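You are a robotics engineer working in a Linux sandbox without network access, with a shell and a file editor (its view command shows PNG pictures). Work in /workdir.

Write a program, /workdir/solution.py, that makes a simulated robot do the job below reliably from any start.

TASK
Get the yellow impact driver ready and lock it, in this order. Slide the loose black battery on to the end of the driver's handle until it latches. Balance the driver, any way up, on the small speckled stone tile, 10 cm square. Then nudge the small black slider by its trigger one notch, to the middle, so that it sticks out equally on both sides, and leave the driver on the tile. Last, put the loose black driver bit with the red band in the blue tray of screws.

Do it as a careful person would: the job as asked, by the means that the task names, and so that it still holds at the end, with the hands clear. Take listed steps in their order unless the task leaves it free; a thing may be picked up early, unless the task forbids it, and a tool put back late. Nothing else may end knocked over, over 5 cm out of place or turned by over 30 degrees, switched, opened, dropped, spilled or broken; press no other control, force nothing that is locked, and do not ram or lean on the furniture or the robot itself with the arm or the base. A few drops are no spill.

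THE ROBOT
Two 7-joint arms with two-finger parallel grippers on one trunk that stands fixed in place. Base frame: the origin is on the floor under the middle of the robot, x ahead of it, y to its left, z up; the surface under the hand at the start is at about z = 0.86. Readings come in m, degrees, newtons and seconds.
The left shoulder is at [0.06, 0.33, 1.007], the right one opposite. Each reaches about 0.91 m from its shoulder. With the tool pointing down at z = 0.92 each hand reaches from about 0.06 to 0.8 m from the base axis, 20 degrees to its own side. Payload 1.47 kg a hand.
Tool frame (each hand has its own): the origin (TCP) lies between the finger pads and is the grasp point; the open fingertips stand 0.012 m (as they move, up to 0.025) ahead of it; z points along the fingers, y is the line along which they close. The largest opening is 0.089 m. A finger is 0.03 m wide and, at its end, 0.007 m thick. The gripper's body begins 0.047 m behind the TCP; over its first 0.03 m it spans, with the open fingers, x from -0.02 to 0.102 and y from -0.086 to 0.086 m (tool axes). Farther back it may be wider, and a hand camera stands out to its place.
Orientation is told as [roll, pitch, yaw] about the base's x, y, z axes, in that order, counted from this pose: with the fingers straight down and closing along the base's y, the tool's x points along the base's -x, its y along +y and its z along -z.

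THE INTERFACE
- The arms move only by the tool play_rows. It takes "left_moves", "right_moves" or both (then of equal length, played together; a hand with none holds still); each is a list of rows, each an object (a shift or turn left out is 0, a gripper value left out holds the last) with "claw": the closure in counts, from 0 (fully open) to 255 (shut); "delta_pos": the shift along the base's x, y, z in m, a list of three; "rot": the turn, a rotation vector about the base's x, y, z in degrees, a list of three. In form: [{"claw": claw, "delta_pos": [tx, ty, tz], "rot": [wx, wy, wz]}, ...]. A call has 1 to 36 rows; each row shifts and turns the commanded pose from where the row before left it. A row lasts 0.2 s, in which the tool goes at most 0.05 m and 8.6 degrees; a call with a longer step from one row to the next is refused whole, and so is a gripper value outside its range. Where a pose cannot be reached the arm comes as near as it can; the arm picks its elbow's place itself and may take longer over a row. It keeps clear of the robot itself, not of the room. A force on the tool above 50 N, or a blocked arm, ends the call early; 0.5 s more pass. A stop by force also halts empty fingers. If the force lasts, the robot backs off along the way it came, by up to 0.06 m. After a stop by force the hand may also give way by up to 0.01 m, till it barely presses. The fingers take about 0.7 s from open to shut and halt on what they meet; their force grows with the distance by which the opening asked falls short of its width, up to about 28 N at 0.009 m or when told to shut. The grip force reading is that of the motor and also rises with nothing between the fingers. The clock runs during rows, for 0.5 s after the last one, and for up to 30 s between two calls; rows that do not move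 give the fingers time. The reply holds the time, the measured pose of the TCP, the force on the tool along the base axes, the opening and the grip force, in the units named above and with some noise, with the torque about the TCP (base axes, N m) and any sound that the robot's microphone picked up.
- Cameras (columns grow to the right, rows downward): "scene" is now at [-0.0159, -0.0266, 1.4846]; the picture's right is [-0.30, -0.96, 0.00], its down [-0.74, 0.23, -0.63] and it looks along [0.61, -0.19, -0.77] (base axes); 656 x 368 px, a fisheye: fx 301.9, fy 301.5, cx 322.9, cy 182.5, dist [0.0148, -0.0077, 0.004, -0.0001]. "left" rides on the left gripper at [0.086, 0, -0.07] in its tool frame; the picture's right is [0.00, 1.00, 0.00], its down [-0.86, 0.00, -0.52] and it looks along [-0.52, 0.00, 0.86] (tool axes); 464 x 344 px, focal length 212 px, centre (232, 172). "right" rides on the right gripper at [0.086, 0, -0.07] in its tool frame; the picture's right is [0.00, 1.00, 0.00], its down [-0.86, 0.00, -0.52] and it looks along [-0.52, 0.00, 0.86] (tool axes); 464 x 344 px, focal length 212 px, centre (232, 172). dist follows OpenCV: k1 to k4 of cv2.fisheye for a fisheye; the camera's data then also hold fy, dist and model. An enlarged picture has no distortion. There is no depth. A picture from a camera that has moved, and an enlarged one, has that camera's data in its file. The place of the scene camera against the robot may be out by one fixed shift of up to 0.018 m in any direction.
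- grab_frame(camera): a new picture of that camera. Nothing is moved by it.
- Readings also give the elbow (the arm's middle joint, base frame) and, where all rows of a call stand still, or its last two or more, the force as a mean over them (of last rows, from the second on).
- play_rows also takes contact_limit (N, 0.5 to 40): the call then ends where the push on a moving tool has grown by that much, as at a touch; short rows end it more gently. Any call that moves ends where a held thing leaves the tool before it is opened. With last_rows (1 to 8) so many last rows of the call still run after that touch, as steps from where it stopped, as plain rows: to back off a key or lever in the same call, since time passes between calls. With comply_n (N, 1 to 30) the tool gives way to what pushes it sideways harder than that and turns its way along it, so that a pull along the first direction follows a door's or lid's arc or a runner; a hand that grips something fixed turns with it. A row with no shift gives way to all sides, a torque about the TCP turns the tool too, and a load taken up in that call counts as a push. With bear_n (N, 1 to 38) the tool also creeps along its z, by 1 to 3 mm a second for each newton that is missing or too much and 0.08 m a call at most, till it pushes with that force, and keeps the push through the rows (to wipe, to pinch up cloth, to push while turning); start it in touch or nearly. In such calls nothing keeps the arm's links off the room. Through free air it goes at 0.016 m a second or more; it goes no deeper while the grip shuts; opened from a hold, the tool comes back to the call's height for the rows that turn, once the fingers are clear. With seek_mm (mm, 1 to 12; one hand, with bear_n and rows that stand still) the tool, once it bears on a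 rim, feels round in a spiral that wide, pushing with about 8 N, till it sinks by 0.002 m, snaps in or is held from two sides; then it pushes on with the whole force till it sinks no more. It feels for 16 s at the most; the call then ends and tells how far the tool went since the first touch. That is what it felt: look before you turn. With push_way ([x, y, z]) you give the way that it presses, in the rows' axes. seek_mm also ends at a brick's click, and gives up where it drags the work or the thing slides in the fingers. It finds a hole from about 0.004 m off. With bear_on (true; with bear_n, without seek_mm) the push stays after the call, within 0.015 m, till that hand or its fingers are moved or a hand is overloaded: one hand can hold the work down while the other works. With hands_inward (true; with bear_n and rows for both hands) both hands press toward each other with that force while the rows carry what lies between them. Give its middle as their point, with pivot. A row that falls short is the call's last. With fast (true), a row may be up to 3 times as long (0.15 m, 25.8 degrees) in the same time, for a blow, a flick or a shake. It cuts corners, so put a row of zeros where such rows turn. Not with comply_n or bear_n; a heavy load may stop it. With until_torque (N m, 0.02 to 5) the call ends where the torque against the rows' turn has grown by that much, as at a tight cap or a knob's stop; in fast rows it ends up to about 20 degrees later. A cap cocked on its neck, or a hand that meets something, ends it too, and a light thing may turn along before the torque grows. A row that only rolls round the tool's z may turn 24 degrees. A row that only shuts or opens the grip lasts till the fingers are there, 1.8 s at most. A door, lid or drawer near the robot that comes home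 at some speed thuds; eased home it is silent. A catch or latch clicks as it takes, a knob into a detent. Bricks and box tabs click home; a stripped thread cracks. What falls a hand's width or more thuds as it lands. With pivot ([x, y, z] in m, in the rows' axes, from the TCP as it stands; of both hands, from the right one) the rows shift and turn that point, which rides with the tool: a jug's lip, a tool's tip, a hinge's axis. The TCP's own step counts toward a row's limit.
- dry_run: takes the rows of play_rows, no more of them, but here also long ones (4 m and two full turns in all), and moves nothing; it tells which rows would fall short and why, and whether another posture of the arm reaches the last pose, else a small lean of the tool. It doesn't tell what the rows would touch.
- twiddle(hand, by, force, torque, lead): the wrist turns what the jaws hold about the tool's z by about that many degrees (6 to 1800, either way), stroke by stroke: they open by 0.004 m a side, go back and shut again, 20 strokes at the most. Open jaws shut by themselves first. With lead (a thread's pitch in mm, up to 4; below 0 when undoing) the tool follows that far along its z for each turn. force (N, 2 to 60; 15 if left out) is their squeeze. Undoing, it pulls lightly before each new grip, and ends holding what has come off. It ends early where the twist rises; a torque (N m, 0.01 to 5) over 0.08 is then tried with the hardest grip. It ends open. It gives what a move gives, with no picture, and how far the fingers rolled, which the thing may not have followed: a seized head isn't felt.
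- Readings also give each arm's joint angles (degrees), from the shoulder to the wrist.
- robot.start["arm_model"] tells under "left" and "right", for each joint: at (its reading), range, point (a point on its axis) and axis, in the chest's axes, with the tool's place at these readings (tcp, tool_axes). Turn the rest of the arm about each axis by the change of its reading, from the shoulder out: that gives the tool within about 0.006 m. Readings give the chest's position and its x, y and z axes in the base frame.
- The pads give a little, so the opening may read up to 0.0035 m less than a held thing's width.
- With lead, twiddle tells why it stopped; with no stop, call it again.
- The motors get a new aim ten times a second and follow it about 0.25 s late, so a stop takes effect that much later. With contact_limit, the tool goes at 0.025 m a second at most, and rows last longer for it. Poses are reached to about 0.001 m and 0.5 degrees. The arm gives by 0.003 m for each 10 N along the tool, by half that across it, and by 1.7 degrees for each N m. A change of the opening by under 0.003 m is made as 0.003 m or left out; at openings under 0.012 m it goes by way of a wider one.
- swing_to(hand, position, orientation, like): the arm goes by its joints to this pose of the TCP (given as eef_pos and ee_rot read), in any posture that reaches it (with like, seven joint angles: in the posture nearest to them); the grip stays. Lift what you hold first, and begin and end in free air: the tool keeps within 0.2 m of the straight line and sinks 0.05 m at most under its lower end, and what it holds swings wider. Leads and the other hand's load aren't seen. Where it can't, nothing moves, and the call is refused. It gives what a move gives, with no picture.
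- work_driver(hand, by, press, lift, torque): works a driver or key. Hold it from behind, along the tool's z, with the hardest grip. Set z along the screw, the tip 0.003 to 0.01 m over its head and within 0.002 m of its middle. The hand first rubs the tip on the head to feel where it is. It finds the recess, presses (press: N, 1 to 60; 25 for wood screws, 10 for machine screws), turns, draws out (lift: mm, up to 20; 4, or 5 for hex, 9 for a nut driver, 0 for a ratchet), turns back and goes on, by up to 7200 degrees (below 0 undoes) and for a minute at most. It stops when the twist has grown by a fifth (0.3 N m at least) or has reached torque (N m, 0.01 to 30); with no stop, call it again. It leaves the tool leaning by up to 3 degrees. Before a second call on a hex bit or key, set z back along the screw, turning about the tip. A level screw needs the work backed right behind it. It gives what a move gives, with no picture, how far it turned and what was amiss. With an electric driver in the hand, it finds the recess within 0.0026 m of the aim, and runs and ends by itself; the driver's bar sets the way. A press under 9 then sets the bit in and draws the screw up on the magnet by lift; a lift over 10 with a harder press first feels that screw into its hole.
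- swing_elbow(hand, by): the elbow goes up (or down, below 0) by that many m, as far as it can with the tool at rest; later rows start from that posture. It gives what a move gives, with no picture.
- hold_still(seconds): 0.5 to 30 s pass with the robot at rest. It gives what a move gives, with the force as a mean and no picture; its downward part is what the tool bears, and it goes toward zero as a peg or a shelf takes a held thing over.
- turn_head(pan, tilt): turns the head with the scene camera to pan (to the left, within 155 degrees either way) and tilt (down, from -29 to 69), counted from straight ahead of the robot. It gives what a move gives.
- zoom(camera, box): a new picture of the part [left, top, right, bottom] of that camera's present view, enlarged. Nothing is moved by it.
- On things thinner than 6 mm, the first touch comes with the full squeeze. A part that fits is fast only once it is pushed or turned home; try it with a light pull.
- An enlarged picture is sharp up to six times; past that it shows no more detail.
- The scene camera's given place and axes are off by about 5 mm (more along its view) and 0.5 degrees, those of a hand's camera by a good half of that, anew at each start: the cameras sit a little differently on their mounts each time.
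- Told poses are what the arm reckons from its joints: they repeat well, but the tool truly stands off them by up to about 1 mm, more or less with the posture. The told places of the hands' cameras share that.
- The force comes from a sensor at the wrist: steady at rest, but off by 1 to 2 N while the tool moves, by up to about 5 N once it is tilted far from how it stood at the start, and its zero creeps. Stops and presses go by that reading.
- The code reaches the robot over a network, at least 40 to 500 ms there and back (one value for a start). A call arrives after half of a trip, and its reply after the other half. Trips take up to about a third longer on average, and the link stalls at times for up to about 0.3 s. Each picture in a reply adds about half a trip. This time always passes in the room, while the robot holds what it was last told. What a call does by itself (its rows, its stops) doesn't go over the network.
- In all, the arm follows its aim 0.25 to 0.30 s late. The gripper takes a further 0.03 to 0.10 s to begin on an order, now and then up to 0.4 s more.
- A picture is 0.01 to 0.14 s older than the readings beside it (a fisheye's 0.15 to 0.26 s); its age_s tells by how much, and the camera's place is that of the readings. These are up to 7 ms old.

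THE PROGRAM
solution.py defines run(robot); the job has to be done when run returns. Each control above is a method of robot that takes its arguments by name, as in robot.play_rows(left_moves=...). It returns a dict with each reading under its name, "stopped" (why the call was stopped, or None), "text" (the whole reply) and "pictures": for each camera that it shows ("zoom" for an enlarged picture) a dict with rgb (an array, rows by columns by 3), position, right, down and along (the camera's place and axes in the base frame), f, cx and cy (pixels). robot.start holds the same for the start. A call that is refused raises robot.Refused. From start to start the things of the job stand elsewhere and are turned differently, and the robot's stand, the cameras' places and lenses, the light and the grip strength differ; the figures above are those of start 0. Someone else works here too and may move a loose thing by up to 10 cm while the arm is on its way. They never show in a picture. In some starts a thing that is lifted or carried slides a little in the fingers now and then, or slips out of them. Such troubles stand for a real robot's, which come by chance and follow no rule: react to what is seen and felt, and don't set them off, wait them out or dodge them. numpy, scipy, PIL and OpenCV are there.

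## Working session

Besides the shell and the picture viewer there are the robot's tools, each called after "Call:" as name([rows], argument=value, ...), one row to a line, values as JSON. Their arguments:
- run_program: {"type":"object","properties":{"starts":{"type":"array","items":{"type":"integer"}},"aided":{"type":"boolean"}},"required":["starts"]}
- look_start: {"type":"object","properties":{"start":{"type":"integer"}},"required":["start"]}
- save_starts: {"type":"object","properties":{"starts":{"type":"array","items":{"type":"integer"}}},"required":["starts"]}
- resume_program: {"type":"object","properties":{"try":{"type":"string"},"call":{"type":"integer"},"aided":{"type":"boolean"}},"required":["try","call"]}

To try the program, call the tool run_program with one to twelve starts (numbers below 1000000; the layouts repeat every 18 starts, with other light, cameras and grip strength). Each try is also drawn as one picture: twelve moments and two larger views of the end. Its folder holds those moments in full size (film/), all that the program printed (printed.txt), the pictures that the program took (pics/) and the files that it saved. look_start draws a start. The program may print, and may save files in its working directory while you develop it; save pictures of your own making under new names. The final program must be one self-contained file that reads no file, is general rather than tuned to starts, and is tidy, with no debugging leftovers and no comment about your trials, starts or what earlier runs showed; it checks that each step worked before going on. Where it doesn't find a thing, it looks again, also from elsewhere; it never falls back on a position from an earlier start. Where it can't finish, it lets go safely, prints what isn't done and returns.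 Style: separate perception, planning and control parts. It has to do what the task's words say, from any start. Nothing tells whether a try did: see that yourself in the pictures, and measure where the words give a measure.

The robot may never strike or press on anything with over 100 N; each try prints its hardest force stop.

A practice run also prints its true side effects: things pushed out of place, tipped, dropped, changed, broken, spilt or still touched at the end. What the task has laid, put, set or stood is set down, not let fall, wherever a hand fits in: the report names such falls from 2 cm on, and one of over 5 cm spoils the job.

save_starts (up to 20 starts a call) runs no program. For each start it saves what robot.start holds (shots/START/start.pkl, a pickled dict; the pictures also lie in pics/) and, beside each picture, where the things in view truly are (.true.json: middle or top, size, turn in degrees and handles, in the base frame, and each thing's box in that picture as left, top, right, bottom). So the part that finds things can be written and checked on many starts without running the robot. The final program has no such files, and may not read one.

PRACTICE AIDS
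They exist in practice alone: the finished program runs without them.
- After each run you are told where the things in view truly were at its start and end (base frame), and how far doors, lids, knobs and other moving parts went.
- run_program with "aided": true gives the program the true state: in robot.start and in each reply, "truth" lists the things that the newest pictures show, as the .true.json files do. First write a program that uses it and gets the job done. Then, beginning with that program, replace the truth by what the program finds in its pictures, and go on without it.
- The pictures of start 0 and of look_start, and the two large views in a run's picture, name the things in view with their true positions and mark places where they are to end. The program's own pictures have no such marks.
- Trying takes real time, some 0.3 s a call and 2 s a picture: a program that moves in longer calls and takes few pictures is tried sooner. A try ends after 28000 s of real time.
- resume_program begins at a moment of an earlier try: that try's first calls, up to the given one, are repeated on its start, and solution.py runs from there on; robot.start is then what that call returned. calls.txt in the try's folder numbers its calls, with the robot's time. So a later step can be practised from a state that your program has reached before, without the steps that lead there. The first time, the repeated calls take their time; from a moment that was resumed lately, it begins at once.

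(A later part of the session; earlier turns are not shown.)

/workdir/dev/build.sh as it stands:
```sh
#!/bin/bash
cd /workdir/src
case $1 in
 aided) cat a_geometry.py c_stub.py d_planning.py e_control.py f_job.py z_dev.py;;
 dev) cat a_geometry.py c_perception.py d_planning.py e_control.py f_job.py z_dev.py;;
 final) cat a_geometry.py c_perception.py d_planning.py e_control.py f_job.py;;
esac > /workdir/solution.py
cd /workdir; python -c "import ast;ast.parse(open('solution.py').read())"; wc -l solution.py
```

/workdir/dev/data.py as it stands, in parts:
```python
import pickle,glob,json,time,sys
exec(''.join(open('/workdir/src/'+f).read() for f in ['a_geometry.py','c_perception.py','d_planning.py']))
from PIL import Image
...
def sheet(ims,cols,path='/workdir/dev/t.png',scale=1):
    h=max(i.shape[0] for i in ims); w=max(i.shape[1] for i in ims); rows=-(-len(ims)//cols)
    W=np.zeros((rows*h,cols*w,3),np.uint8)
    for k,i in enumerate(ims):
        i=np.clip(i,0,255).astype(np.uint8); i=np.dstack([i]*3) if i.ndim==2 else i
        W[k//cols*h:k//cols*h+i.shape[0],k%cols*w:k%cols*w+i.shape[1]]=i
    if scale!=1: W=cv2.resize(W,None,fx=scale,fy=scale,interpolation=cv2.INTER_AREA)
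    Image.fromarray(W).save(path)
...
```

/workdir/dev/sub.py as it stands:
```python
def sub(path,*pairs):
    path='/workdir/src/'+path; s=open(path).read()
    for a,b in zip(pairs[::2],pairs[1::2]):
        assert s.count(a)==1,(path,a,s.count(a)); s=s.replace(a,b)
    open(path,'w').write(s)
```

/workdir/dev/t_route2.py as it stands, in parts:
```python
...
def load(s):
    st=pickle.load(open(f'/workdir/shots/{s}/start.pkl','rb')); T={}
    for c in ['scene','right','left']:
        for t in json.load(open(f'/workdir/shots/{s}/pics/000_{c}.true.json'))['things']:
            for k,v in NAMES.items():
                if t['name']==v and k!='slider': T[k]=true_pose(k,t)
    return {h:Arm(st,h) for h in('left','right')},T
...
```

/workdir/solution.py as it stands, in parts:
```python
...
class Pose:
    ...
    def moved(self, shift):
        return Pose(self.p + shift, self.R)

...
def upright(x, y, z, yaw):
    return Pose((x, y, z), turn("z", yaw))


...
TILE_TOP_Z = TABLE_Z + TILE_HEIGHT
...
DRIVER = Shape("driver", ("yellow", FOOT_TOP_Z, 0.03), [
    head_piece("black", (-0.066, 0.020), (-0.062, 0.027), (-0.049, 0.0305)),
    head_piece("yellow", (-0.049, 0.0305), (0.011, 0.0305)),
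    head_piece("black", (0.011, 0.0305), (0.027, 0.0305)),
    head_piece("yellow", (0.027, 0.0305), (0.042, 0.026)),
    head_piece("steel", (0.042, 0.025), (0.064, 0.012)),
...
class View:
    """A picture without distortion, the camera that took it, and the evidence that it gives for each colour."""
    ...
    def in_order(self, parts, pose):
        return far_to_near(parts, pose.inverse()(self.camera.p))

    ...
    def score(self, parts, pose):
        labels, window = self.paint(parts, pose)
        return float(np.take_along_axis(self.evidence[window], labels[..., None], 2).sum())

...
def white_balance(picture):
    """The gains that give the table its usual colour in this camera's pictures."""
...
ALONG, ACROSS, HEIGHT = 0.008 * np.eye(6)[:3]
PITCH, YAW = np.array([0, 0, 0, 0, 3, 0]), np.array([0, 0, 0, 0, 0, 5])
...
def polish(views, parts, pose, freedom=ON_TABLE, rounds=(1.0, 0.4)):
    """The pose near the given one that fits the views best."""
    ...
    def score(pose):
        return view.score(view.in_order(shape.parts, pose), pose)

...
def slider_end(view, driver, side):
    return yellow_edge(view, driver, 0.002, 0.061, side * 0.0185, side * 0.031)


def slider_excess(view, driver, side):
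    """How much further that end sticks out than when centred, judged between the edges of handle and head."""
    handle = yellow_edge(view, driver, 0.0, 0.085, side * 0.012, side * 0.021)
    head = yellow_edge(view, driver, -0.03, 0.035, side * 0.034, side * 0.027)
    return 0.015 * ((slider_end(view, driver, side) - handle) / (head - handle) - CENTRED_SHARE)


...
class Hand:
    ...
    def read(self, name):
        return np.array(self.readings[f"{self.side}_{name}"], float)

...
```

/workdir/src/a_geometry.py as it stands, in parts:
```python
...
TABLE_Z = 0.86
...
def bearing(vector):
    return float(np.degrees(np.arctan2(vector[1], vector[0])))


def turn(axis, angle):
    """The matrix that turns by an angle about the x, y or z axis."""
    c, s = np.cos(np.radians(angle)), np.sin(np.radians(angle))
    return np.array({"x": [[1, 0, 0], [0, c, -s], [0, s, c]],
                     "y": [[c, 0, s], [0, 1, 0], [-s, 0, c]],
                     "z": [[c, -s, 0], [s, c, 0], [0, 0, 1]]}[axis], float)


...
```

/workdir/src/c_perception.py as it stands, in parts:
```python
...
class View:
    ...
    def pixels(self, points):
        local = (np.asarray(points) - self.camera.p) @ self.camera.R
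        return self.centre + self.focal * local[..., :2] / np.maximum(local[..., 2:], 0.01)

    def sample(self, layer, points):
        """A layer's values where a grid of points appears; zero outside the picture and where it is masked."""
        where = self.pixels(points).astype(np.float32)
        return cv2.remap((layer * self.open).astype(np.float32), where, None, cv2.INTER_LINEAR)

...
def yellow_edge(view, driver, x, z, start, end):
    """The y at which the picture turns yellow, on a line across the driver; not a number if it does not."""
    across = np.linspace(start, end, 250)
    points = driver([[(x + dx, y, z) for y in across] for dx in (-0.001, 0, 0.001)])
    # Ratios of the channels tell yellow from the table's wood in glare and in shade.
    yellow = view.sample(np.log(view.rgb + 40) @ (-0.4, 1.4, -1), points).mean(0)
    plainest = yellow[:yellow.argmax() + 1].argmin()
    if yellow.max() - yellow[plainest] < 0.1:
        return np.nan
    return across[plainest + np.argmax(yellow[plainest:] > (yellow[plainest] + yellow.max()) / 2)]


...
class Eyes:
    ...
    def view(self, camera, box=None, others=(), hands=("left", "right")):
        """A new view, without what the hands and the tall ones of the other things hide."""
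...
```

Call:
run_program(starts=[102,103,104,105,106,107])

```text
start 102: the program ran to its end; ended at 306 s after 219 calls; force stops 0; side effects: none; picture: runs/041_start102/film.png
truly, at the start (base frame, m): yellow impact driver middle [0.44, -0.15, 0.948], turned 180.0 degrees; black countertop sample middle [0.377, 0.139, 0.87], turned -156.0 degrees; yellow impact driver direction slider middle [0.469, -0.146, 0.918], slid to 0.004 (shut -0.004, open 0.004); driver bit middle [0.329, 0.011, 0.864], turned -106.0 degrees; screw tray middle [0.62, 0.0, 0.877], turned -90.0 degrees; yellow impact driver trigger middle [0.448, -0.15, 0.938], slid to -0.0 (shut 0.0, open 0.008); yellow impact driver battery middle [0.365, -0.08, 0.883], turned 180.0 degrees; yellow impact driver battery release catch middle [0.306, -0.08, 0.873], slid to -0.0 (shut 0.0, open 0.003); caulking gun trigger middle [0.425, -0.354, 0.878], turned to -0.0 degrees (shut 0.0, open 20.0); caulking gun middle [0.413, -0.413, 0.881], turned 10.0 degrees
truly, at the end (base frame, m): yellow impact driver middle [0.394, 0.13, 0.968], turned -30.0 degrees; black countertop sample middle [0.377, 0.139, 0.87], turned -156.0 degrees; yellow impact driver direction slider middle [0.369, 0.144, 0.938], slid to 0.0001 (shut -0.004, open 0.004); driver bit middle [0.641, -0.034, 0.867], turned 90.0 degrees; screw tray middle [0.62, 0.0, 0.877], turned -90.0 degrees; yellow impact driver battery middle [0.368, 0.145, 1.079], turned -30.0 degrees; yellow impact driver trigger middle [0.387, 0.133, 0.958], slid to -0.0 (shut 0.0, open 0.008); caulking gun trigger middle [0.425, -0.354, 0.878], turned to -0.0 degrees (shut 0.0, open 20.0); tack cloth middle [0.368, 0.346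, 0.863], its own corners [[0.44, 0.435, 0.864], [0.284, 0.418, 0.863], [0.298, 0.262, 0.863], [0.454, 0.279, 0.864]], 100% lying open; caulking gun middle [0.413, -0.413, 0.881], turned 10.0 degrees
truly, parts that move: yellow impact driver direction slider slides from -4 (shut) to 4 (open) mm: 4 at the start, 0.1 to 4 on the way, 0.1 at the end; yellow impact driver trigger slides from 0 (shut) to 8 (open) mm: -0 at the start, -0 to -0 on the way, -0 at the end; yellow impact driver battery release catch slides from 0 (shut) to 3 (open) mm: -0 at the start, -0 to -0 on the way, -0 at the end; caulking gun trigger turns from 0 (shut) to 20 (open) degrees: -0 at the start, -0 to -0 on the way, -0 at the end; yellow impact driver battery gauge button slides from 0 (shut) to 3 (open) mm: -0 at the start, -0 to -0 on the way, -0 at the end
The battery is latched.
The driver stands on the tile.
The slider is 0.2 mm from the middle.
The bit lies in the tray.
The job is done.

start 103: the program ran to its end; ended at 393 s after 357 calls; force stops 0; side effects: none; picture: runs/041_start103/film.png
truly, at the start (base frame, m): yellow impact driver middle [0.39, -0.1, 0.948], turned 180.0 degrees; black countertop sample middle [0.291, 0.086, 0.87], turned 90.0 degrees; yellow impact driver direction slider middle [0.419, -0.096, 0.918], slid to 0.004 (shut -0.004, open 0.004); driver bit middle [0.407, 0.202, 0.864], turned 126.0 degrees; screw tray middle [0.57, 0.05, 0.877], turned -90.0 degrees; yellow impact driver trigger middle [0.398, -0.1, 0.938], slid to -0.0 (shut 0.0, open 0.008); yellow impact driver battery middle [0.315, -0.03, 0.883], turned -180.0 degrees; caulking gun trigger middle [0.375, -0.304, 0.878], turned to -0.0 degrees (shut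 0.0, open 20.0); cabinet screw middle [0.541, 0.099, 0.868], turned -88.0 degrees; yellow impact driver battery release catch middle [0.256, -0.03, 0.873], slid to -0.0 (shut 0.0, open 0.003); cabinet screw middle [0.562, 0.097, 0.868], turned -94.0 degrees; cabinet screw middle [0.542, 0.029, 0.868], turned -85.0 degrees; cabinet screw middle [0.582, 0.097, 0.868], turned -96.0 degrees; cabinet screw middle [0.56, 0.03, 0.868], turned -88.0 degrees; caulking gun middle [0.363, -0.362, 0.881], turned 10.0 degrees; microfiber cloth middle [0.551, 0.33, 0.866], its own corners [[0.601, 0.431, 0.863], [0.598, 0.43, 0.869], [0.595, 0.231, 0.869], [0.599, 0.231, 0.863]], 52% lying open
truly, at the end (base frame, m): yellow impact driver middle [0.309, 0.08, 0.968], turned -29.0 degrees; black countertop sample middle [0.291, 0.086, 0.87], turned 90.0 degrees; yellow impact driver direction slider middle [0.284, 0.094, 0.938], slid to -0.0001 (shut -0.004, open 0.004); driver bit middle [0.589, 0.019, 0.867], turned 90.0 degrees; screw tray middle [0.57, 0.05, 0.877], turned -90.0 degrees; yellow impact driver battery middle [0.283, 0.094, 1.079], turned -30.0 degrees; yellow impact driver trigger middle [0.302, 0.083, 0.958], slid to -0.0 (shut 0.0, open 0.008); caulking gun trigger middle [0.375, -0.304, 0.878], turned to -0.0 degrees (shut 0.0, open 20.0); caulking gun middle [0.363, -0.362, 0.881], turned 10.0 degrees; tack cloth middle [0.318, 0.397, 0.863], its own corners [[0.39, 0.486, 0.864], [0.233, 0.469, 0.863], [0.248, 0.312, 0.863], [0.404, 0.329, 0.864]], 100% lying open; cabinet screw middle [0.541, 0.099, 0.868], turned -88.0 degrees; microfiber cloth middle [0.551, 0.33, 0.866], its own corners [[0.601, 0.431, 0.863], [0.598, 0.43, 0.869], [0.595, 0.231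, 0.869], [0.599, 0.231, 0.863]], 52% lying open; cabinet screw middle [0.562, 0.097, 0.868], turned -94.0 degrees; cabinet screw middle [0.582, 0.097, 0.868], turned -96.0 degrees
truly, parts that move: yellow impact driver direction slider slides from -4 (shut) to 4 (open) mm: 4 at the start, -0.1 to 4 on the way, -0.1 at the end; yellow impact driver trigger slides from 0 (shut) to 8 (open) mm: -0 at the start, -0 to -0 on the way, -0 at the end; caulking gun trigger turns from 0 (shut) to 20 (open) degrees: -0 at the start, -0 to -0 on the way, -0 at the end; yellow impact driver battery release catch slides from 0 (shut) to 3 (open) mm: -0 at the start, -0 to -0 on the way, -0 at the end; yellow impact driver battery gauge button slides from 0 (shut) to 3 (open) mm: -0 at the start, -0 to -0 on the way, -0 at the end
The battery is latched.
The driver stands on the tile.
Setback: the slider does not come to the middle.
The slider is 0.0 mm from the middle.
Setback: the left hand did not get its grip.
The bit lies in the tray.
The job is done.

start 104: the program ran to its end; ended at 344 s after 269 calls; force stops 0; side effects: none; picture: runs/041_start104/film.png
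truly, at the start (base frame, m): yellow impact driver middle [0.573, -0.157, 0.948], turned -98.0 degrees; black countertop sample middle [0.423, 0.175, 0.87], turned 69.0 degrees; yellow impact driver direction slider middle [0.573, -0.128, 0.918], slid to 0.004 (shut -0.004, open 0.004); driver bit middle [0.279, 0.241, 0.864], turned -148.0 degrees; screw tray middle [0.57, 0.05, 0.877], turned -90.0 degrees; yellow impact driver trigger middle [0.574, -0.149, 0.938], slid to -0.0 (shut 0.0, open 0.008); yellow impact driver battery middle [0.315, -0.03, 0.883], turned 180.0 degrees; caulking gun trigger middle [0.375, -0.304, 0.878], turned to -0.0 degrees (shut 0.0, open 20.0); cabinet screw middle [0.541, 0.099, 0.868], turned -88.0 degrees; caulking gun middle [0.363, -0.363, 0.881], turned 10.0 degrees; cabinet screw middle [0.562, 0.097, 0.868], turned -94.0 degrees; cabinet screw middle [0.542, 0.029, 0.868], turned -85.0 degrees
truly, at the end (base frame, m): yellow impact driver middle [0.444, 0.172, 0.968], turned -15.0 degrees; black countertop sample middle [0.423, 0.175, 0.87], turned 69.0 degrees; yellow impact driver direction slider middle [0.416, 0.18, 0.938], slid to 0.0002 (shut -0.004, open 0.004); driver bit middle [0.59, 0.024, 0.867], turned -90.0 degrees; screw tray middle [0.57, 0.05, 0.877], turned -90.0 degrees; yellow impact driver battery middle [0.415, 0.18, 1.079], turned -15.0 degrees; yellow impact driver trigger middle [0.437, 0.174, 0.958], slid to -0.0 (shut 0.0, open 0.008); caulking gun trigger middle [0.375, -0.304, 0.878], turned to -0.0 degrees (shut 0.0, open 20.0); caulking gun middle [0.363, -0.363, 0.881], turned 10.0 degrees; tack cloth middle [0.318, 0.396, 0.863], its own corners [[0.39, 0.486, 0.864], [0.234, 0.469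, 0.863], [0.248, 0.312, 0.863], [0.404, 0.329, 0.864]], 100% lying open; cabinet screw middle [0.541, 0.098, 0.868], turned -88.0 degrees; microfiber cloth middle [0.551, 0.33, 0.866], its own corners [[0.601, 0.431, 0.863], [0.598, 0.43, 0.869], [0.595, 0.231, 0.869], [0.599, 0.231, 0.863]], 52% lying open; cabinet screw middle [0.562, 0.097, 0.868], turned -94.0 degrees; cabinet screw middle [0.582, 0.097, 0.868], turned -96.0 degrees
truly, parts that move: yellow impact driver direction slider slides from -4 (shut) to 4 (open) mm: 4 at the start, 0.2 to 4 on the way, 0.2 at the end; yellow impact driver trigger slides from 0 (shut) to 8 (open) mm: -0 at the start, -0 to -0 on the way, -0 at the end; caulking gun trigger turns from 0 (shut) to 20 (open) degrees: -0 at the start, -0 to -0 on the way, -0 at the end; yellow impact driver battery gauge button slides from 0 (shut) to 3 (open) mm: -0 at the start, -0 to -0 on the way, -0 at the end; yellow impact driver battery release catch slides from 0 (shut) to 3 (open) mm: -0 at the start, -0 to -0 on the way, -0 at the end
The battery is latched.
The driver stands on the tile.
The slider is 0.3 mm from the middle.
The bit lies in the tray.
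The job is done.

start 105: the program ran to its end; ended at 398 s after 242 calls; force stops 0; side effects: none; picture: runs/041_start105/film.png
truly, at the start (base frame, m): yellow impact driver middle [0.44, -0.15, 0.948], turned 180.0 degrees; black countertop sample middle [0.326, 0.152, 0.87], turned 143.0 degrees; yellow impact driver direction slider middle [0.469, -0.146, 0.918], slid to 0.004 (shut -0.004, open 0.004); driver bit middle [0.35, 0.0, 0.864], turned 20.0 degrees; screw tray middle [0.62, 0.0, 0.877], turned -90.0 degrees; yellow impact driver trigger middle [0.448, -0.15, 0.938], slid to -0.0 (shut 0.0, open 0.008); yellow impact driver battery middle [0.365, -0.08, 0.883], turned -180.0 degrees; caulking gun trigger middle [0.425, -0.354, 0.878], turned to -0.0 degrees (shut 0.0, open 20.0); tack cloth middle [0.368, 0.347, 0.863], its own corners [[0.44, 0.436, 0.864], [0.283, 0.419, 0.863], [0.298, 0.262, 0.863], [0.454, 0.279, 0.864]], 100% lying open; cabinet screw middle [0.591, 0.049, 0.868], turned -88.0 degrees; caulking gun middle [0.413, -0.412, 0.881], turned 10.0 degrees; cabinet screw middle [0.612, 0.047, 0.868], turned -94.0 degrees; cabinet screw middle [0.592, -0.021, 0.868], turned -85.0 degrees; cabinet screw middle [0.632, 0.047, 0.868], turned -96.0 degrees; cabinet screw middle [0.61, -0.02, 0.868], turned -88.0 degrees; microfiber cloth middle [0.601, 0.28, 0.866], its own corners [[0.651, 0.381, 0.863], [0.648, 0.38, 0.869], [0.645, 0.181, 0.869], [0.649, 0.181, 0.863]], 52% lying open
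truly, at the end (base frame, m): yellow impact driver middle [0.349, 0.143, 0.968], turned -29.0 degrees; black countertop sample middle [0.326, 0.152, 0.87], turned 143.0 degrees; yellow impact driver direction slider middle [0.323, 0.157, 0.938], slid to 0.0002 (shut -0.004, open 0.004); driver bit middle [0.636, -0.027, 0.867], turned -90.0 degrees; screw tray middle [0.62, 0.0, 0.877], turned -90.0 degrees; yellow impact driver battery middle [0.323, 0.158, 1.079], turned -29.0 degrees; yellow impact driver trigger middle [0.342, 0.147, 0.958], slid to -0.0 (shut 0.0, open 0.008); caulking gun trigger middle [0.425, -0.354, 0.878], turned to -0.0 degrees (shut 0.0, open 20.0); tack cloth middle [0.368, 0.347, 0.863], its own corners [[0.44, 0.436, 0.864], [0.283, 0.419, 0.863], [0.298, 0.262, 0.863], [0.454, 0.279, 0.864]], 100% lying open; caulking gun middle [0.413, -0.412, 0.881], turned 10.0 degrees
truly, parts that move: yellow impact driver direction slider slides from -4 (shut) to 4 (open) mm: 4 at the start, 0.2 to 4 on the way, 0.2 at the end; yellow impact driver trigger slides from 0 (shut) to 8 (open) mm: -0 at the start, -0 to -0 on the way, -0 at the end; caulking gun trigger turns from 0 (shut) to 20 (open) degrees: -0 at the start, -0 to -0 on the way, -0 at the end; yellow impact driver battery gauge button slides from 0 (shut) to 3 (open) mm: -0 at the start, -0 to -0 on the way, -0 at the end; yellow impact driver battery release catch slides from 0 (shut) to 3 (open) mm: -0 at the start, -0 to -0 on the way, -0 at the end
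The battery is latched.
The driver stands on the tile.
The slider is 0.1 mm from the middle.
The bit lies in the tray.
The job is done.

start 106: the program ran to its end; ended at 325 s after 240 calls; force stops 0; side effects: none; picture: runs/041_start106/film.png
truly, at the start (base frame, m): yellow impact driver middle [0.39, -0.15, 0.948], turned 180.0 degrees; black countertop sample middle [0.396, 0.127, 0.87], turned -95.0 degrees; yellow impact driver direction slider middle [0.419, -0.146, 0.918], slid to 0.004 (shut -0.004, open 0.004); driver bit middle [0.314, 0.08, 0.864], turned 96.0 degrees; screw tray middle [0.581, -0.019, 0.877], turned -91.0 degrees; yellow impact driver trigger middle [0.398, -0.15, 0.938], slid to -0.0 (shut 0.0, open 0.008); yellow impact driver battery middle [0.315, -0.08, 0.883], turned 180.0 degrees; yellow impact driver battery release catch middle [0.256, -0.08, 0.873], slid to -0.0 (shut 0.0, open 0.003); caulking gun trigger middle [0.375, -0.354, 0.878], turned to -0.0 degrees (shut 0.0, open 20.0); cabinet screw middle [0.553, 0.03, 0.868], turned -89.0 degrees; cabinet screw middle [0.553, -0.04, 0.868], turned -87.0 degrees; cabinet screw middle [0.573, 0.028, 0.868], turned -95.0 degrees; caulking gun middle [0.363, -0.413, 0.881], turned 10.0 degrees; cabinet screw middle [0.571, -0.039, 0.868], turned -89.0 degrees; cabinet screw middle [0.594, 0.028, 0.868], turned -97.0 degrees; tack cloth middle [0.318, 0.346, 0.863], its own corners [[0.39, 0.436, 0.864], [0.234, 0.419, 0.863], [0.248, 0.262, 0.863], [0.404, 0.279, 0.864]], 100% lying open
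truly, at the end (base frame, m): yellow impact driver middle [0.418, 0.118, 0.968], turned -30.0 degrees; black countertop sample middle [0.396, 0.127, 0.87], turned -95.0 degrees; yellow impact driver direction slider middle [0.392, 0.133, 0.938], slid to 0.0005 (shut -0.004, open 0.004); driver bit middle [0.604, -0.05, 0.867], turned 90.0 degrees; screw tray middle [0.581, -0.019, 0.877], turned -91.0 degrees; yellow impact driver battery middle [0.392, 0.134, 1.079], turned -30.0 degrees; yellow impact driver trigger middle [0.411, 0.122, 0.958], slid to -0.0 (shut 0.0, open 0.008); caulking gun trigger middle [0.375, -0.354, 0.878], turned to -0.0 degrees (shut 0.0, open 20.0); tack cloth middle [0.318, 0.346, 0.863], its own corners [[0.39, 0.436, 0.864], [0.234, 0.419, 0.863], [0.248, 0.262, 0.863], [0.404, 0.279, 0.864]], 100% lying open; caulking gun middle [0.363, -0.413, 0.881], turned 10.0 degrees; microfiber cloth middle [0.551, 0.28, 0.866], its own corners [[0.601, 0.381, 0.863], [0.598, 0.38, 0.869], [0.595, 0.181, 0.869], [0.599, 0.181, 0.863]], 52% lying open
truly, parts that move: yellow impact driver direction slider slides from -4 (shut) to 4 (open) mm: 4 at the start, 0.5 to 4 on the way, 0.5 at the end; yellow impact driver trigger slides from 0 (shut) to 8 (open) mm: -0 at the start, -0 to -0 on the way, -0 at the end; yellow impact driver battery release catch slides from 0 (shut) to 3 (open) mm: -0 at the start, -0 to -0 on the way, -0 at the end; caulking gun trigger turns from 0 (shut) to 20 (open) degrees: -0 at the start, -0 to -0 on the way, -0 at the end; yellow impact driver battery gauge button slides from 0 (shut) to 3 (open) mm: -0 at the start, -0 to -0 on the way, -0 at the end
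The battery is latched.
The driver stands on the tile.
The slider is 0.2 mm from the middle.
The bit lies in the tray.
The job is done.

start 107: the program ran to its end; ended at 330 s after 241 calls; force stops 0; side effects: none; picture: runs/041_start107/film.png
truly, at the start (base frame, m): yellow impact driver middle [0.39, -0.1, 0.948], turned 180.0 degrees; black countertop sample middle [0.36, 0.094, 0.87], turned -12.0 degrees; yellow impact driver direction slider middle [0.419, -0.096, 0.918], slid to 0.004 (shut -0.004, open 0.004); driver bit middle [0.315, 0.269, 0.864], turned -133.0 degrees; screw tray middle [0.57, 0.05, 0.877], turned -90.0 degrees; yellow impact driver trigger middle [0.398, -0.1, 0.938], slid to -0.0 (shut 0.0, open 0.008); yellow impact driver battery middle [0.315, -0.03, 0.883], turned 180.0 degrees; cabinet screw middle [0.541, 0.099, 0.868], turned -88.0 degrees; cabinet screw middle [0.562, 0.097, 0.868], turned -94.0 degrees; caulking gun trigger middle [0.375, -0.304, 0.878], turned to -0.0 degrees (shut 0.0, open 20.0); cabinet screw middle [0.542, 0.029, 0.868], turned -85.0 degrees; cabinet screw middle [0.582, 0.097, 0.868], turned -96.0 degrees; cabinet screw middle [0.56, 0.029, 0.868], turned -88.0 degrees; tack cloth middle [0.318, 0.396, 0.863], its own corners [[0.39, 0.486, 0.864], [0.234, 0.469, 0.863], [0.248, 0.312, 0.863], [0.404, 0.329, 0.864]], 100% lying open; microfiber cloth middle [0.551, 0.33, 0.866], its own corners [[0.601, 0.431, 0.863], [0.598, 0.43, 0.869], [0.595, 0.231, 0.869], [0.599, 0.231, 0.863]], 52% lying open; caulking gun middle [0.363, -0.363, 0.881], turned 10.0 degrees
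truly, at the end (base frame, m): yellow impact driver middle [0.379, 0.088, 0.968], turned -30.0 degrees; black countertop sample middle [0.36, 0.094, 0.87], turned -12.0 degrees; yellow impact driver direction slider middle [0.354, 0.102, 0.938], slid to 0.0004 (shut -0.004, open 0.004); driver bit middle [0.597, 0.08, 0.867], turned -92.0 degrees; screw tray middle [0.57, 0.05, 0.877], turned -90.0 degrees; yellow impact driver battery middle [0.353, 0.103, 1.079], turned -29.0 degrees; yellow impact driver trigger middle [0.373, 0.092, 0.958], slid to -0.0 (shut 0.0, open 0.008); caulking gun trigger middle [0.375, -0.304, 0.878], turned to -0.0 degrees (shut 0.0, open 20.0); caulking gun middle [0.363, -0.363, 0.881], turned 10.0 degrees; tack cloth middle [0.318, 0.396, 0.863], its own corners [[0.39, 0.486, 0.864], [0.234, 0.469, 0.863], [0.248, 0.312, 0.863], [0.404, 0.329, 0.864]], 100% lying open; cabinet screw middle [0.541, 0.098, 0.868], turned -88.0 degrees; microfiber cloth middle [0.551, 0.33, 0.866], its own corners [[0.601, 0.431, 0.863], [0.598, 0.43, 0.869], [0.595, 0.231, 0.869], [0.599, 0.231, 0.863]], 52% lying open; cabinet screw middle [0.562, 0.097, 0.868], turned -94.0 degrees; cabinet screw middle [0.579, 0.097, 0.868], turned -95.0 degrees
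truly, parts that move: yellow impact driver direction slider slides from -4 (shut) to 4 (open) mm: 4 at the start, 0.4 to 4 on the way, 0.4 at the end; yellow impact driver trigger slides from 0 (shut) to 8 (open) mm: -0 at the start, -0 to -0 on the way, -0 at the end; caulking gun trigger turns from 0 (shut) to 20 (open) degrees: -0 at the start, -0 to -0 on the way, -0 at the end; yellow impact driver battery gauge button slides from 0 (shut) to 3 (open) mm: -0 at the start, -0 to -0 on the way, -0 at the end; yellow impact driver battery release catch slides from 0 (shut) to 3 (open) mm: -0 at the start, -0 to -0 on the way, -0 at the end
The battery is latched.
The driver stands on the tile.
The slider is 0.1 mm from the middle.
The bit lies in the tray.
The job is done.
```

```bash
cd /workdir; cmp solution.py dev/final_v1.py && echo same; python - <<'EOF'
exec(open('/workdir/dev/data.py').read())
import os
d='/workdir/runs/041_start103/pics/'
def pic(n):
    j=json.load(open(d+n+'.json')); p=dict(j); p['rgb']=np.array(Image.open(d+n+'.png').convert('RGB')); return p
names=sorted(f[:-4] for f in os.listdir(d) if f.endswith('png'))
g=white_balance(pic([n for n in names if 'left' in n][1]))
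drv=upright(0.283,0.094,TILE_TOP_Z,-29.5); keep=[]
for n in names:
    p=pic(n)
    if 'zoom' in n and p['position'][2]<1.3 and p['position'][1]>0:
        v=View(p,g); best=max((polish([v],DRIVER.parts,drv.moved((x,y,0)),(ALONG,ACROSS,HEIGHT,YAW),rounds=(1,0.5,0.2)) for x,y in((0,0),(0.004,0.004),(-0.004,-0.004))),key=lambda P:v.score(v.in_order(DRIVER.parts,P),P))
        print(n[:3],np.round(p['position'],3).tolist(),[round(1000*float(slider_excess(v,best,s)),1) for s in(-1,1)],end=' | '); keep.append(n)
print(); print(len(keep))
EOF
```

```text
same
180 [0.391, 0.031, 1.124] [4.7, nan] | 188 [0.39, 0.031, 1.124] [4.3, nan] | 191 [0.391, 0.031, 1.124] [4.4, nan] | 198 [0.39, 0.031, 1.124] [4.5, nan] | 202 [0.391, 0.031, 1.124] [4.4, -4.2] | 209 [0.391, 0.031, 1.124] [4.4, nan] | 212 [0.391, 0.031, 1.124] [4.5, nan] | 215 [0.391, 0.031, 1.124] [4.4, nan] | 223 [0.391, 0.031, 1.124] [4.4, -4.1] | 240 [0.244, 0.195, 1.29] [nan, nan] | 251 [0.39, 0.03, 1.123] [4.7, nan] | 259 [0.39, 0.03, 1.123] [4.3, -4.1] | 262 [0.39, 0.03, 1.123] [4.3, -4.1] | 265 [0.39, 0.03, 1.123] [4.3, -4.1] | 268 [0.39, 0.031, 1.123] [4.1, -4.1] | 271 [0.39, 0.03, 1.123] [4.1, -4.0] | 274 [0.39, 0.031, 1.123] [nan, -3.2] | 278 [0.39, 0.03, 1.123] [2.2, -2.3] | 281 [0.39, 0.031, 1.123] [nan, -1.5] | 284 [0.39, 0.03, 1.123] [nan, -1.4] | 287 [0.39, 0.03, 1.123] [nan, -0.9] | 290 [0.39, 0.03, 1.123] [0.2, -0.2] | 293 [0.39, 0.03, 1.123] [0.0, -0.1] | 359 [0.246, 0.196, 1.291] [nan, nan] | 
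24
```

```bash
cd /workdir; cat > dev/t_103.py <<'EOF'
exec(open('/workdir/dev/data.py').read())
import os
d='/workdir/runs/041_start103/pics/'
def pic(n):
    j=json.load(open(d+n+'.json')); p=dict(j); p['rgb']=np.array(Image.open(d+n+'.png').convert('RGB')); return p
names=sorted(f[:-4] for f in os.listdir(d) if f.endswith('png'))
g=white_balance(pic([n for n in names if 'left' in n][1]))
drv=upright(0.283,0.094,TILE_TOP_Z,-29.5)
def fit(n):
    v=View(pic(n),g); return v,max((polish([v],DRIVER.parts,drv.moved((x,y,0)),(ALONG,ACROSS,HEIGHT,YAW),rounds=(1,0.5,0.2)) for x,y in((0,0),(0.004,0.004),(-0.004,-0.004))),key=lambda P:v.score(v.in_order(DRIVER.parts,P),P))
def lines(s): return dict(end=(0.002,0.061,s*0.0185,s*0.031),handle=(0.0,0.085,s*0.012,s*0.021),head=(-0.03,0.035,s*0.034,s*0.027))
if __name__=='__main__':
    ims=[]
    for n in('188_zoom','281_zoom'):
        v,P=fit(n); im=np.clip(v.rgb,0,255).astype(np.uint8).copy()
        for s in(-1,1):
            for k,(x,z,a,b) in lines(s).items():
                pts=P([[(x+dx,y,z) for y in np.linspace(a,b,250)] for dx in(-.001,0,.001)])
                y=v.sample(np.log(v.rgb+40)@(-0.4,1.4,-1),pts).mean(0)
                print(n,s,k,round(1000*float(yellow_edge(v,P,x,z,a,b)),1),(100*y[::21]).round().astype(int).tolist())
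                q=v.pixels(pts[1][[0,-1]]).round().astype(int); cv2.line(im,tuple(q[0].tolist()),tuple(q[1].tolist()),(0,255,0),1)
        ims.append(im)
    sheet(ims,2,scale=1.3)
EOF
python dev/t_103.py; ls dev/*.py | tr '\n' ' '
```

```text
188_zoom -1 end -28.9 [4, 1, 3, 2, 2, 2, 2, 1, 1, 2, 10, 14]
188_zoom -1 handle -17.1 [2, 1, 1, 2, 2, 2, 9, 37, 52, 53, 49, 45]
188_zoom -1 head -30.1 [5, 6, 8, 10, 12, 13, 17, 28, 35, 38, 39, 40]
188_zoom 1 end nan [39, 4, 1, 2, 25, 33, 37, 38, 37, 25, 14, 15]
188_zoom 1 handle 17.7 [1, 2, 0, 0, 0, -1, 0, 3, 37, 30, 25, 28]
188_zoom 1 head 31.7 [14, 14, 15, 17, 24, 30, 32, 33, 33, 33, 32, 31]
281_zoom -1 end nan [8, 2, 2, 3, 3, 2, 3, 2, 8, 8, 1, 1]
281_zoom -1 handle -17.5 [2, 1, 2, 2, 4, 3, 3, 22, 51, 52, 49, 47]
281_zoom -1 head -30.3 [6, 7, 9, 10, 12, 13, 20, 32, 38, 38, 38, 39]
281_zoom 1 end 24.9 [35, 4, 3, 2, 2, 2, 20, 41, 40, 24, 14, 15]
281_zoom 1 handle 17.5 [2, 0, 1, 0, -1, 0, -1, 13, 44, 28, 28, 31]
281_zoom 1 head 31.8 [15, 14, 14, 18, 27, 32, 34, 35, 34, 34, 34, 32]
dev/a_geometry_before_glare.py dev/c_perception_before_glare.py dev/data.py dev/exp1.py dev/exp2.py dev/exp_85.py dev/exp_bit.py dev/exp_flip.py dev/exp_latch.py dev/exp_over.py dev/exp_tol.py dev/exp_wall.py dev/final_v1.py dev/kin.py dev/latch_stat.py dev/lib0.py dev/mont.py dev/plan_test.py dev/rect.py dev/slides.py dev/sub.py dev/summ.py dev/t.py dev/t1.py dev/t_103.py dev/t_35.py dev/t_b.py dev/t_bit.py dev/t_bit2.py dev/t_col.py dev/t_eyes.py dev/t_eyes2.py dev/t_f.py dev/t_f2.py dev/t_f3.py dev/t_f4.py dev/t_f5.py dev/t_f6.py dev/t_find.py dev/t_find2.py dev/t_find3.py dev/t_hard.py dev/t_look.py dev/t_m.py dev/t_match.py dev/t_moved.py dev/t_route.py dev/t_route2.py dev/t_shape.py dev/t_sl2.py dev/t_sl3.py dev/t_sl4.py dev/t_sl5.py dev/t_sl6.py dev/t_sl7.py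 dev/t_sl8.py dev/t_slider.py dev/t_w.py dev/t_w2.py dev/t_w3.py dev/t_x.py dev/tile.py dev/v1.py 
```

View /workdir/dev/t.png

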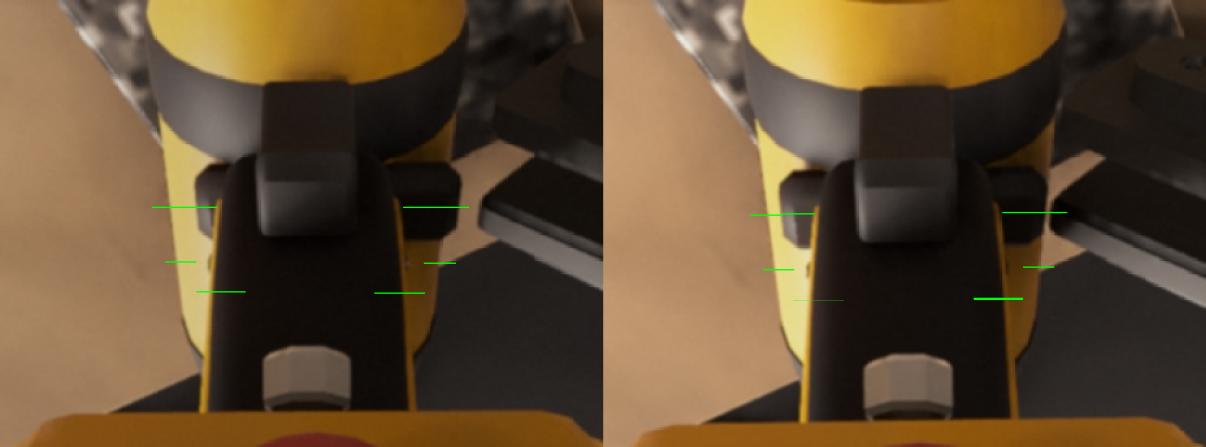

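```bash
cd /workdir; python - <<'EOF'
exec(open('/workdir/dev/sub.py').read())
sub('c_perception.py',
'''    plainest = yellow[:yellow.argmax() + 1].argmin()
    if yellow.max() - yellow[plainest] < 0.1:
        return np.nan
    return across[plainest + np.argmax(yellow[plainest:] > (yellow[plainest] + yellow.max()) / 2)]
''','''    # The line may begin on some other yellow, so the greatest rise along it is taken.
    rise = yellow - np.minimum.accumulate(yellow)
    if rise.max() < 0.1:
        return np.nan
    plainest = yellow[:rise.argmax()].argmin()
    return across[plainest + np.argmax(rise[plainest:] > rise.max() / 2)]
''')
EOF
cat > dev/t_rise.py <<'EOF'
exec(open('/workdir/dev/data.py').read())
import os,re
new=yellow_edge
def old(view, driver, x, z, start, end):
    across = np.linspace(start, end, 250)
    points = driver([[(x + dx, y, z) for y in across] for dx in (-0.001, 0, 0.001)])
    yellow = view.sample(np.log(view.rgb + 40) @ (-0.4, 1.4, -1), points).mean(0)
    plainest = yellow[:yellow.argmax() + 1].argmin()
    if yellow.max() - yellow[plainest] < 0.1: return np.nan
    return across[plainest + np.argmax(yellow[plainest:] > (yellow[plainest] + yellow.max()) / 2)]
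N=0; diffs=[]; nans=[0,0]
for run in sorted(glob.glob('/workdir/runs/03[45]_*')+glob.glob('/workdir/runs/04[01]_*'))[int(sys.argv[1])::2]:
    d=run+'/pics/'
    def pic(n):
        j=json.load(open(d+n+'.json')); p=dict(j); p['rgb']=np.array(Image.open(d+n+'.png').convert('RGB')); return p
    names=sorted(f[:-4] for f in os.listdir(d) if f.endswith('png'))
    g=white_balance(pic([n for n in names if 'left' in n][1]))
    for n in names:
        if 'zoom' not in n: continue
        p=pic(n)
        if not 1.08<p['position'][2]<1.14: continue
        v=View(p,g); h=np.array(p['right']); yaw=bearing(np.array([h[1],-h[0]])); yaw=max((yaw,yaw+180),key=lambda a:-np.dot(turn('z',a)[:,0],p['along']))
        z=TILE_TOP_Z if p['position'][2]>1.113 else TABLE_Z
        al=np.array(p['along']); c=np.array(p['position'])+al*(z+0.058-p['position'][2])/al[2]
        P=polish([v],DRIVER.parts,upright(c[0],c[1],z,yaw),(ALONG,ACROSS,HEIGHT,YAW),rounds=(1,0.5,0.2)); N+=1; r=[]
        for f in(old,new):
            yellow_edge=f; r.append([1000*float(slider_excess(v,P,s)) for s in(-1,1)])
        r=np.array(r); nans[0]+=np.isnan(r[0,1]); nans[1]+=np.isnan(r[1,1])
        if not np.allclose(r[0],r[1],atol=0.1,equal_nan=True): diffs.append((run[-8:],n[:3],r.round(1).tolist()))
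print(N,'far-side nans old/new',nans,len(diffs)); [print(x) for x in diffs[:22]]
EOF
(timeout 550 python dev/t_rise.py 0 > /tmp/r0 2>&1 & timeout 550 python dev/t_rise.py 1 > /tmp/r1 2>&1; wait); cat /tmp/r0 /tmp/r1
```

```text
260 far-side nans old/new [np.int64(260), np.int64(260)] 0
269 far-side nans old/new [np.int64(269), np.int64(269)] 0
```

```bash
cd /workdir; python - <<'EOF'
s=open('dev/t_rise.py').read()
s=s.replace("al=np.array(p['along']); c=","al=v.camera.R@np.r_[(v.size/2-v.centre)/v.focal,1]; c=")
open('dev/t_rise.py','w').write(s)
EOF
(timeout 550 python dev/t_rise.py 0 > /tmp/r0 2>&1 & timeout 550 python dev/t_rise.py 1 > /tmp/r1 2>&1; wait); cat /tmp/r0 /tmp/r1 | cut -c1-120
```

```text
260 far-side nans old/new [np.int64(10), np.int64(10)] 10
('_start78', '213', [[nan, -0.2], [1.1, -0.2]])
('_start78', '216', [[nan, -0.1], [0.8, -0.1]])
('_start82', '220', [[nan, -4.3], [4.7, -4.3]])
('_start82', '229', [[nan, -4.2], [4.7, -4.2]])
('_start55', '186', [[nan, -4.3], [4.7, -4.3]])
('start100', '202', [[nan, -3.8], [4.6, -3.8]])
('start100', '210', [[nan, -3.8], [4.8, -3.8]])
('_start92', '170', [[nan, -3.9], [5.0, -3.9]])
('_start92', '207', [[nan, 0.0], [0.4, 0.0]])
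('_start92', '210', [[nan, 0.1], [0.2, 0.1]])
269 far-side nans old/new [np.int64(24), np.int64(9)] 20
('_start73', '200', [[nan, -0.6], [1.3, -0.6]])
('_start73', '203', [[nan, -0.3], [1.2, -0.3]])
('_start73', '206', [[nan, 0.0], [0.9, 0.0]])
('_start91', '215', [[nan, -0.6], [1.5, -0.6]])
('start103', '180', [[4.8, nan], [4.8, -4.2]])
('start103', '188', [[4.4, nan], [4.4, -4.2]])
('start103', '191', [[4.4, nan], [4.4, -4.2]])
('start103', '198', [[4.3, nan], [4.3, -4.2]])
('start103', '202', [[4.4, nan], [4.4, -4.2]])
('start103', '212', [[4.5, nan], [4.5, -4.3]])
('start103', '215', [[4.6, nan], [4.6, -4.3]])
('start103', '223', [[4.5, nan], [4.5, -4.2]])
('start103', '251', [[4.6, nan], [4.6, -4.2]])
('start103', '259', [[4.4, nan], [4.4, -4.2]])
('start103', '262', [[4.7, nan], [4.7, -4.2]])
('start103', '265', [[4.3, nan], [4.3, -4.1]])
('start103', '268', [[4.2, nan], [4.2, -4.1]])
('start103', '271', [[4.4, nan], [4.4, -4.1]])
('start103', '274', [[nan, nan], [nan, -3.3]])
('start107', '225', [[nan, 0.2], [0.6, 0.2]])
```

```bash
cd /workdir; sed -e "s/if not np.allclose(r\[0\],r\[1\],atol=0.1,equal_nan=True): diffs.append((run\[-8:\],n\[:3\],r.round(1).tolist()))/if np.isnan(r[1,1]): diffs.append((run[-8:],n[:3],r[1].round(1).tolist(),round(p['position'][2],3),round(float(v.match(DRIVER,P)),2),[round(1000*float(e),1) for e in (slider_end(v,P,1),new(v,P,0.0,0.085,0.012,0.021),new(v,P,-0.03,0.035,0.034,0.027))]))/" dev/t_rise.py > dev/t_rise2.py; (timeout 550 python dev/t_rise2.py 0 > /tmp/r0 2>&1 & timeout 550 python dev/t_rise2.py 1 > /tmp/r1 2>&1; wait); cat /tmp/r0 /tmp/r1 | cut -c1-110
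```

```text
260 far-side nans old/new [np.int64(10), np.int64(10)] 10
('_start74', '148', [nan, nan], 1.103, 0.34, [21.5, nan, 29.7])
('_start78', '144', [nan, nan], 1.101, 0.37, [21.3, nan, 29.7])
('_start80', '171', [nan, nan], 1.1, 0.32, [21.1, nan, 29.5])
('_start82', '185', [nan, nan], 1.101, 0.41, [21.1, nan, 29.3])
('_start55', '150', [nan, nan], 1.101, 0.39, [21.0, nan, 29.5])
('_start86', '169', [nan, nan], 1.101, 0.35, [21.1, nan, 29.6])
('_start88', '143', [nan, nan], 1.1, 0.34, [21.1, nan, 29.6])
('_start94', '150', [nan, nan], 1.102, 0.39, [21.2, nan, 29.5])
('_start98', '155', [nan, nan], 1.101, 0.4, [21.1, nan, 29.4])
('start104', '183', [nan, nan], 1.102, 0.42, [21.2, nan, 29.4])
269 far-side nans old/new [np.int64(24), np.int64(9)] 9
('_start75', '134', [nan, nan], 1.103, 0.37, [21.2, nan, 29.4])
('_start79', '120', [nan, nan], 1.101, 0.41, [21.2, nan, 29.4])
('_start81', '155', [nan, nan], 1.103, 0.35, [21.1, nan, 29.4])
('_start83', '198', [nan, nan], 1.101, 0.36, [21.0, nan, 29.2])
('_start57', '144', [nan, nan], 1.1, 0.44, [21.0, nan, 29.2])
('_start59', '146', [nan, nan], 1.102, 0.38, [21.3, nan, 29.5])
('_start73', '156', [nan, nan], 1.1, 0.31, [21.2, nan, 29.8])
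('start101', '167', [nan, nan], 1.101, 0.41, [21.0, nan, 29.3])
('_start97', '140', [nan, nan], 1.1, 0.4, [21.3, nan, 29.4])
```

```bash
cd /workdir; python - <<'EOF'
s=open('dev/t_rise.py').read()
s=s.replace("1.08<p['position'][2]<1.14","1.08<p['position'][2]<1.113")
s=s[:s.index("        for f in(old,new):")]+'''        for f in(old,new):
            yellow_edge=f; e=[1000*abs(float(slider_end(v,P,s))) for s in(-1,1)]; r.append(np.nan_to_num(e,nan=99))
        diffs.append(np.ravel(r))
D=np.array(diffs); print(N,'old margin',(D[:,0]-D[:,1]).min().round(1),'new margin',(D[:,2]-D[:,3]).min().round(1))
'''
open('dev/t_rise3.py','w').write(s)
EOF
(python dev/t_rise3.py 0 & python dev/t_rise3.py 1; wait); bash dev/build.sh final; awk 'length>120' solution.py | wc -l; diff solution.py dev/final_v1.py; cp solution.py dev/final_v2.py
```

```text
21 old margin 7.1 new margin 7.1
21 old margin 7.3 new margin 7.3
1653 solution.py
0
478,480c478,479
<     # The line may begin on some other yellow, so the greatest rise along it is taken.
<     rise = yellow - np.minimum.accumulate(yellow)
<     if rise.max() < 0.1:
---
>     plainest = yellow[:yellow.argmax() + 1].argmin()
>     if yellow.max() - yellow[plainest] < 0.1:
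482,483c481
<     plainest = yellow[:rise.argmax()].argmin()
<     return across[plainest + np.argmax(rise[plainest:] > rise.max() / 2)]
---
>     return across[plainest + np.argmax(yellow[plainest:] > (yellow[plainest] + yellow.max()) / 2)]
```

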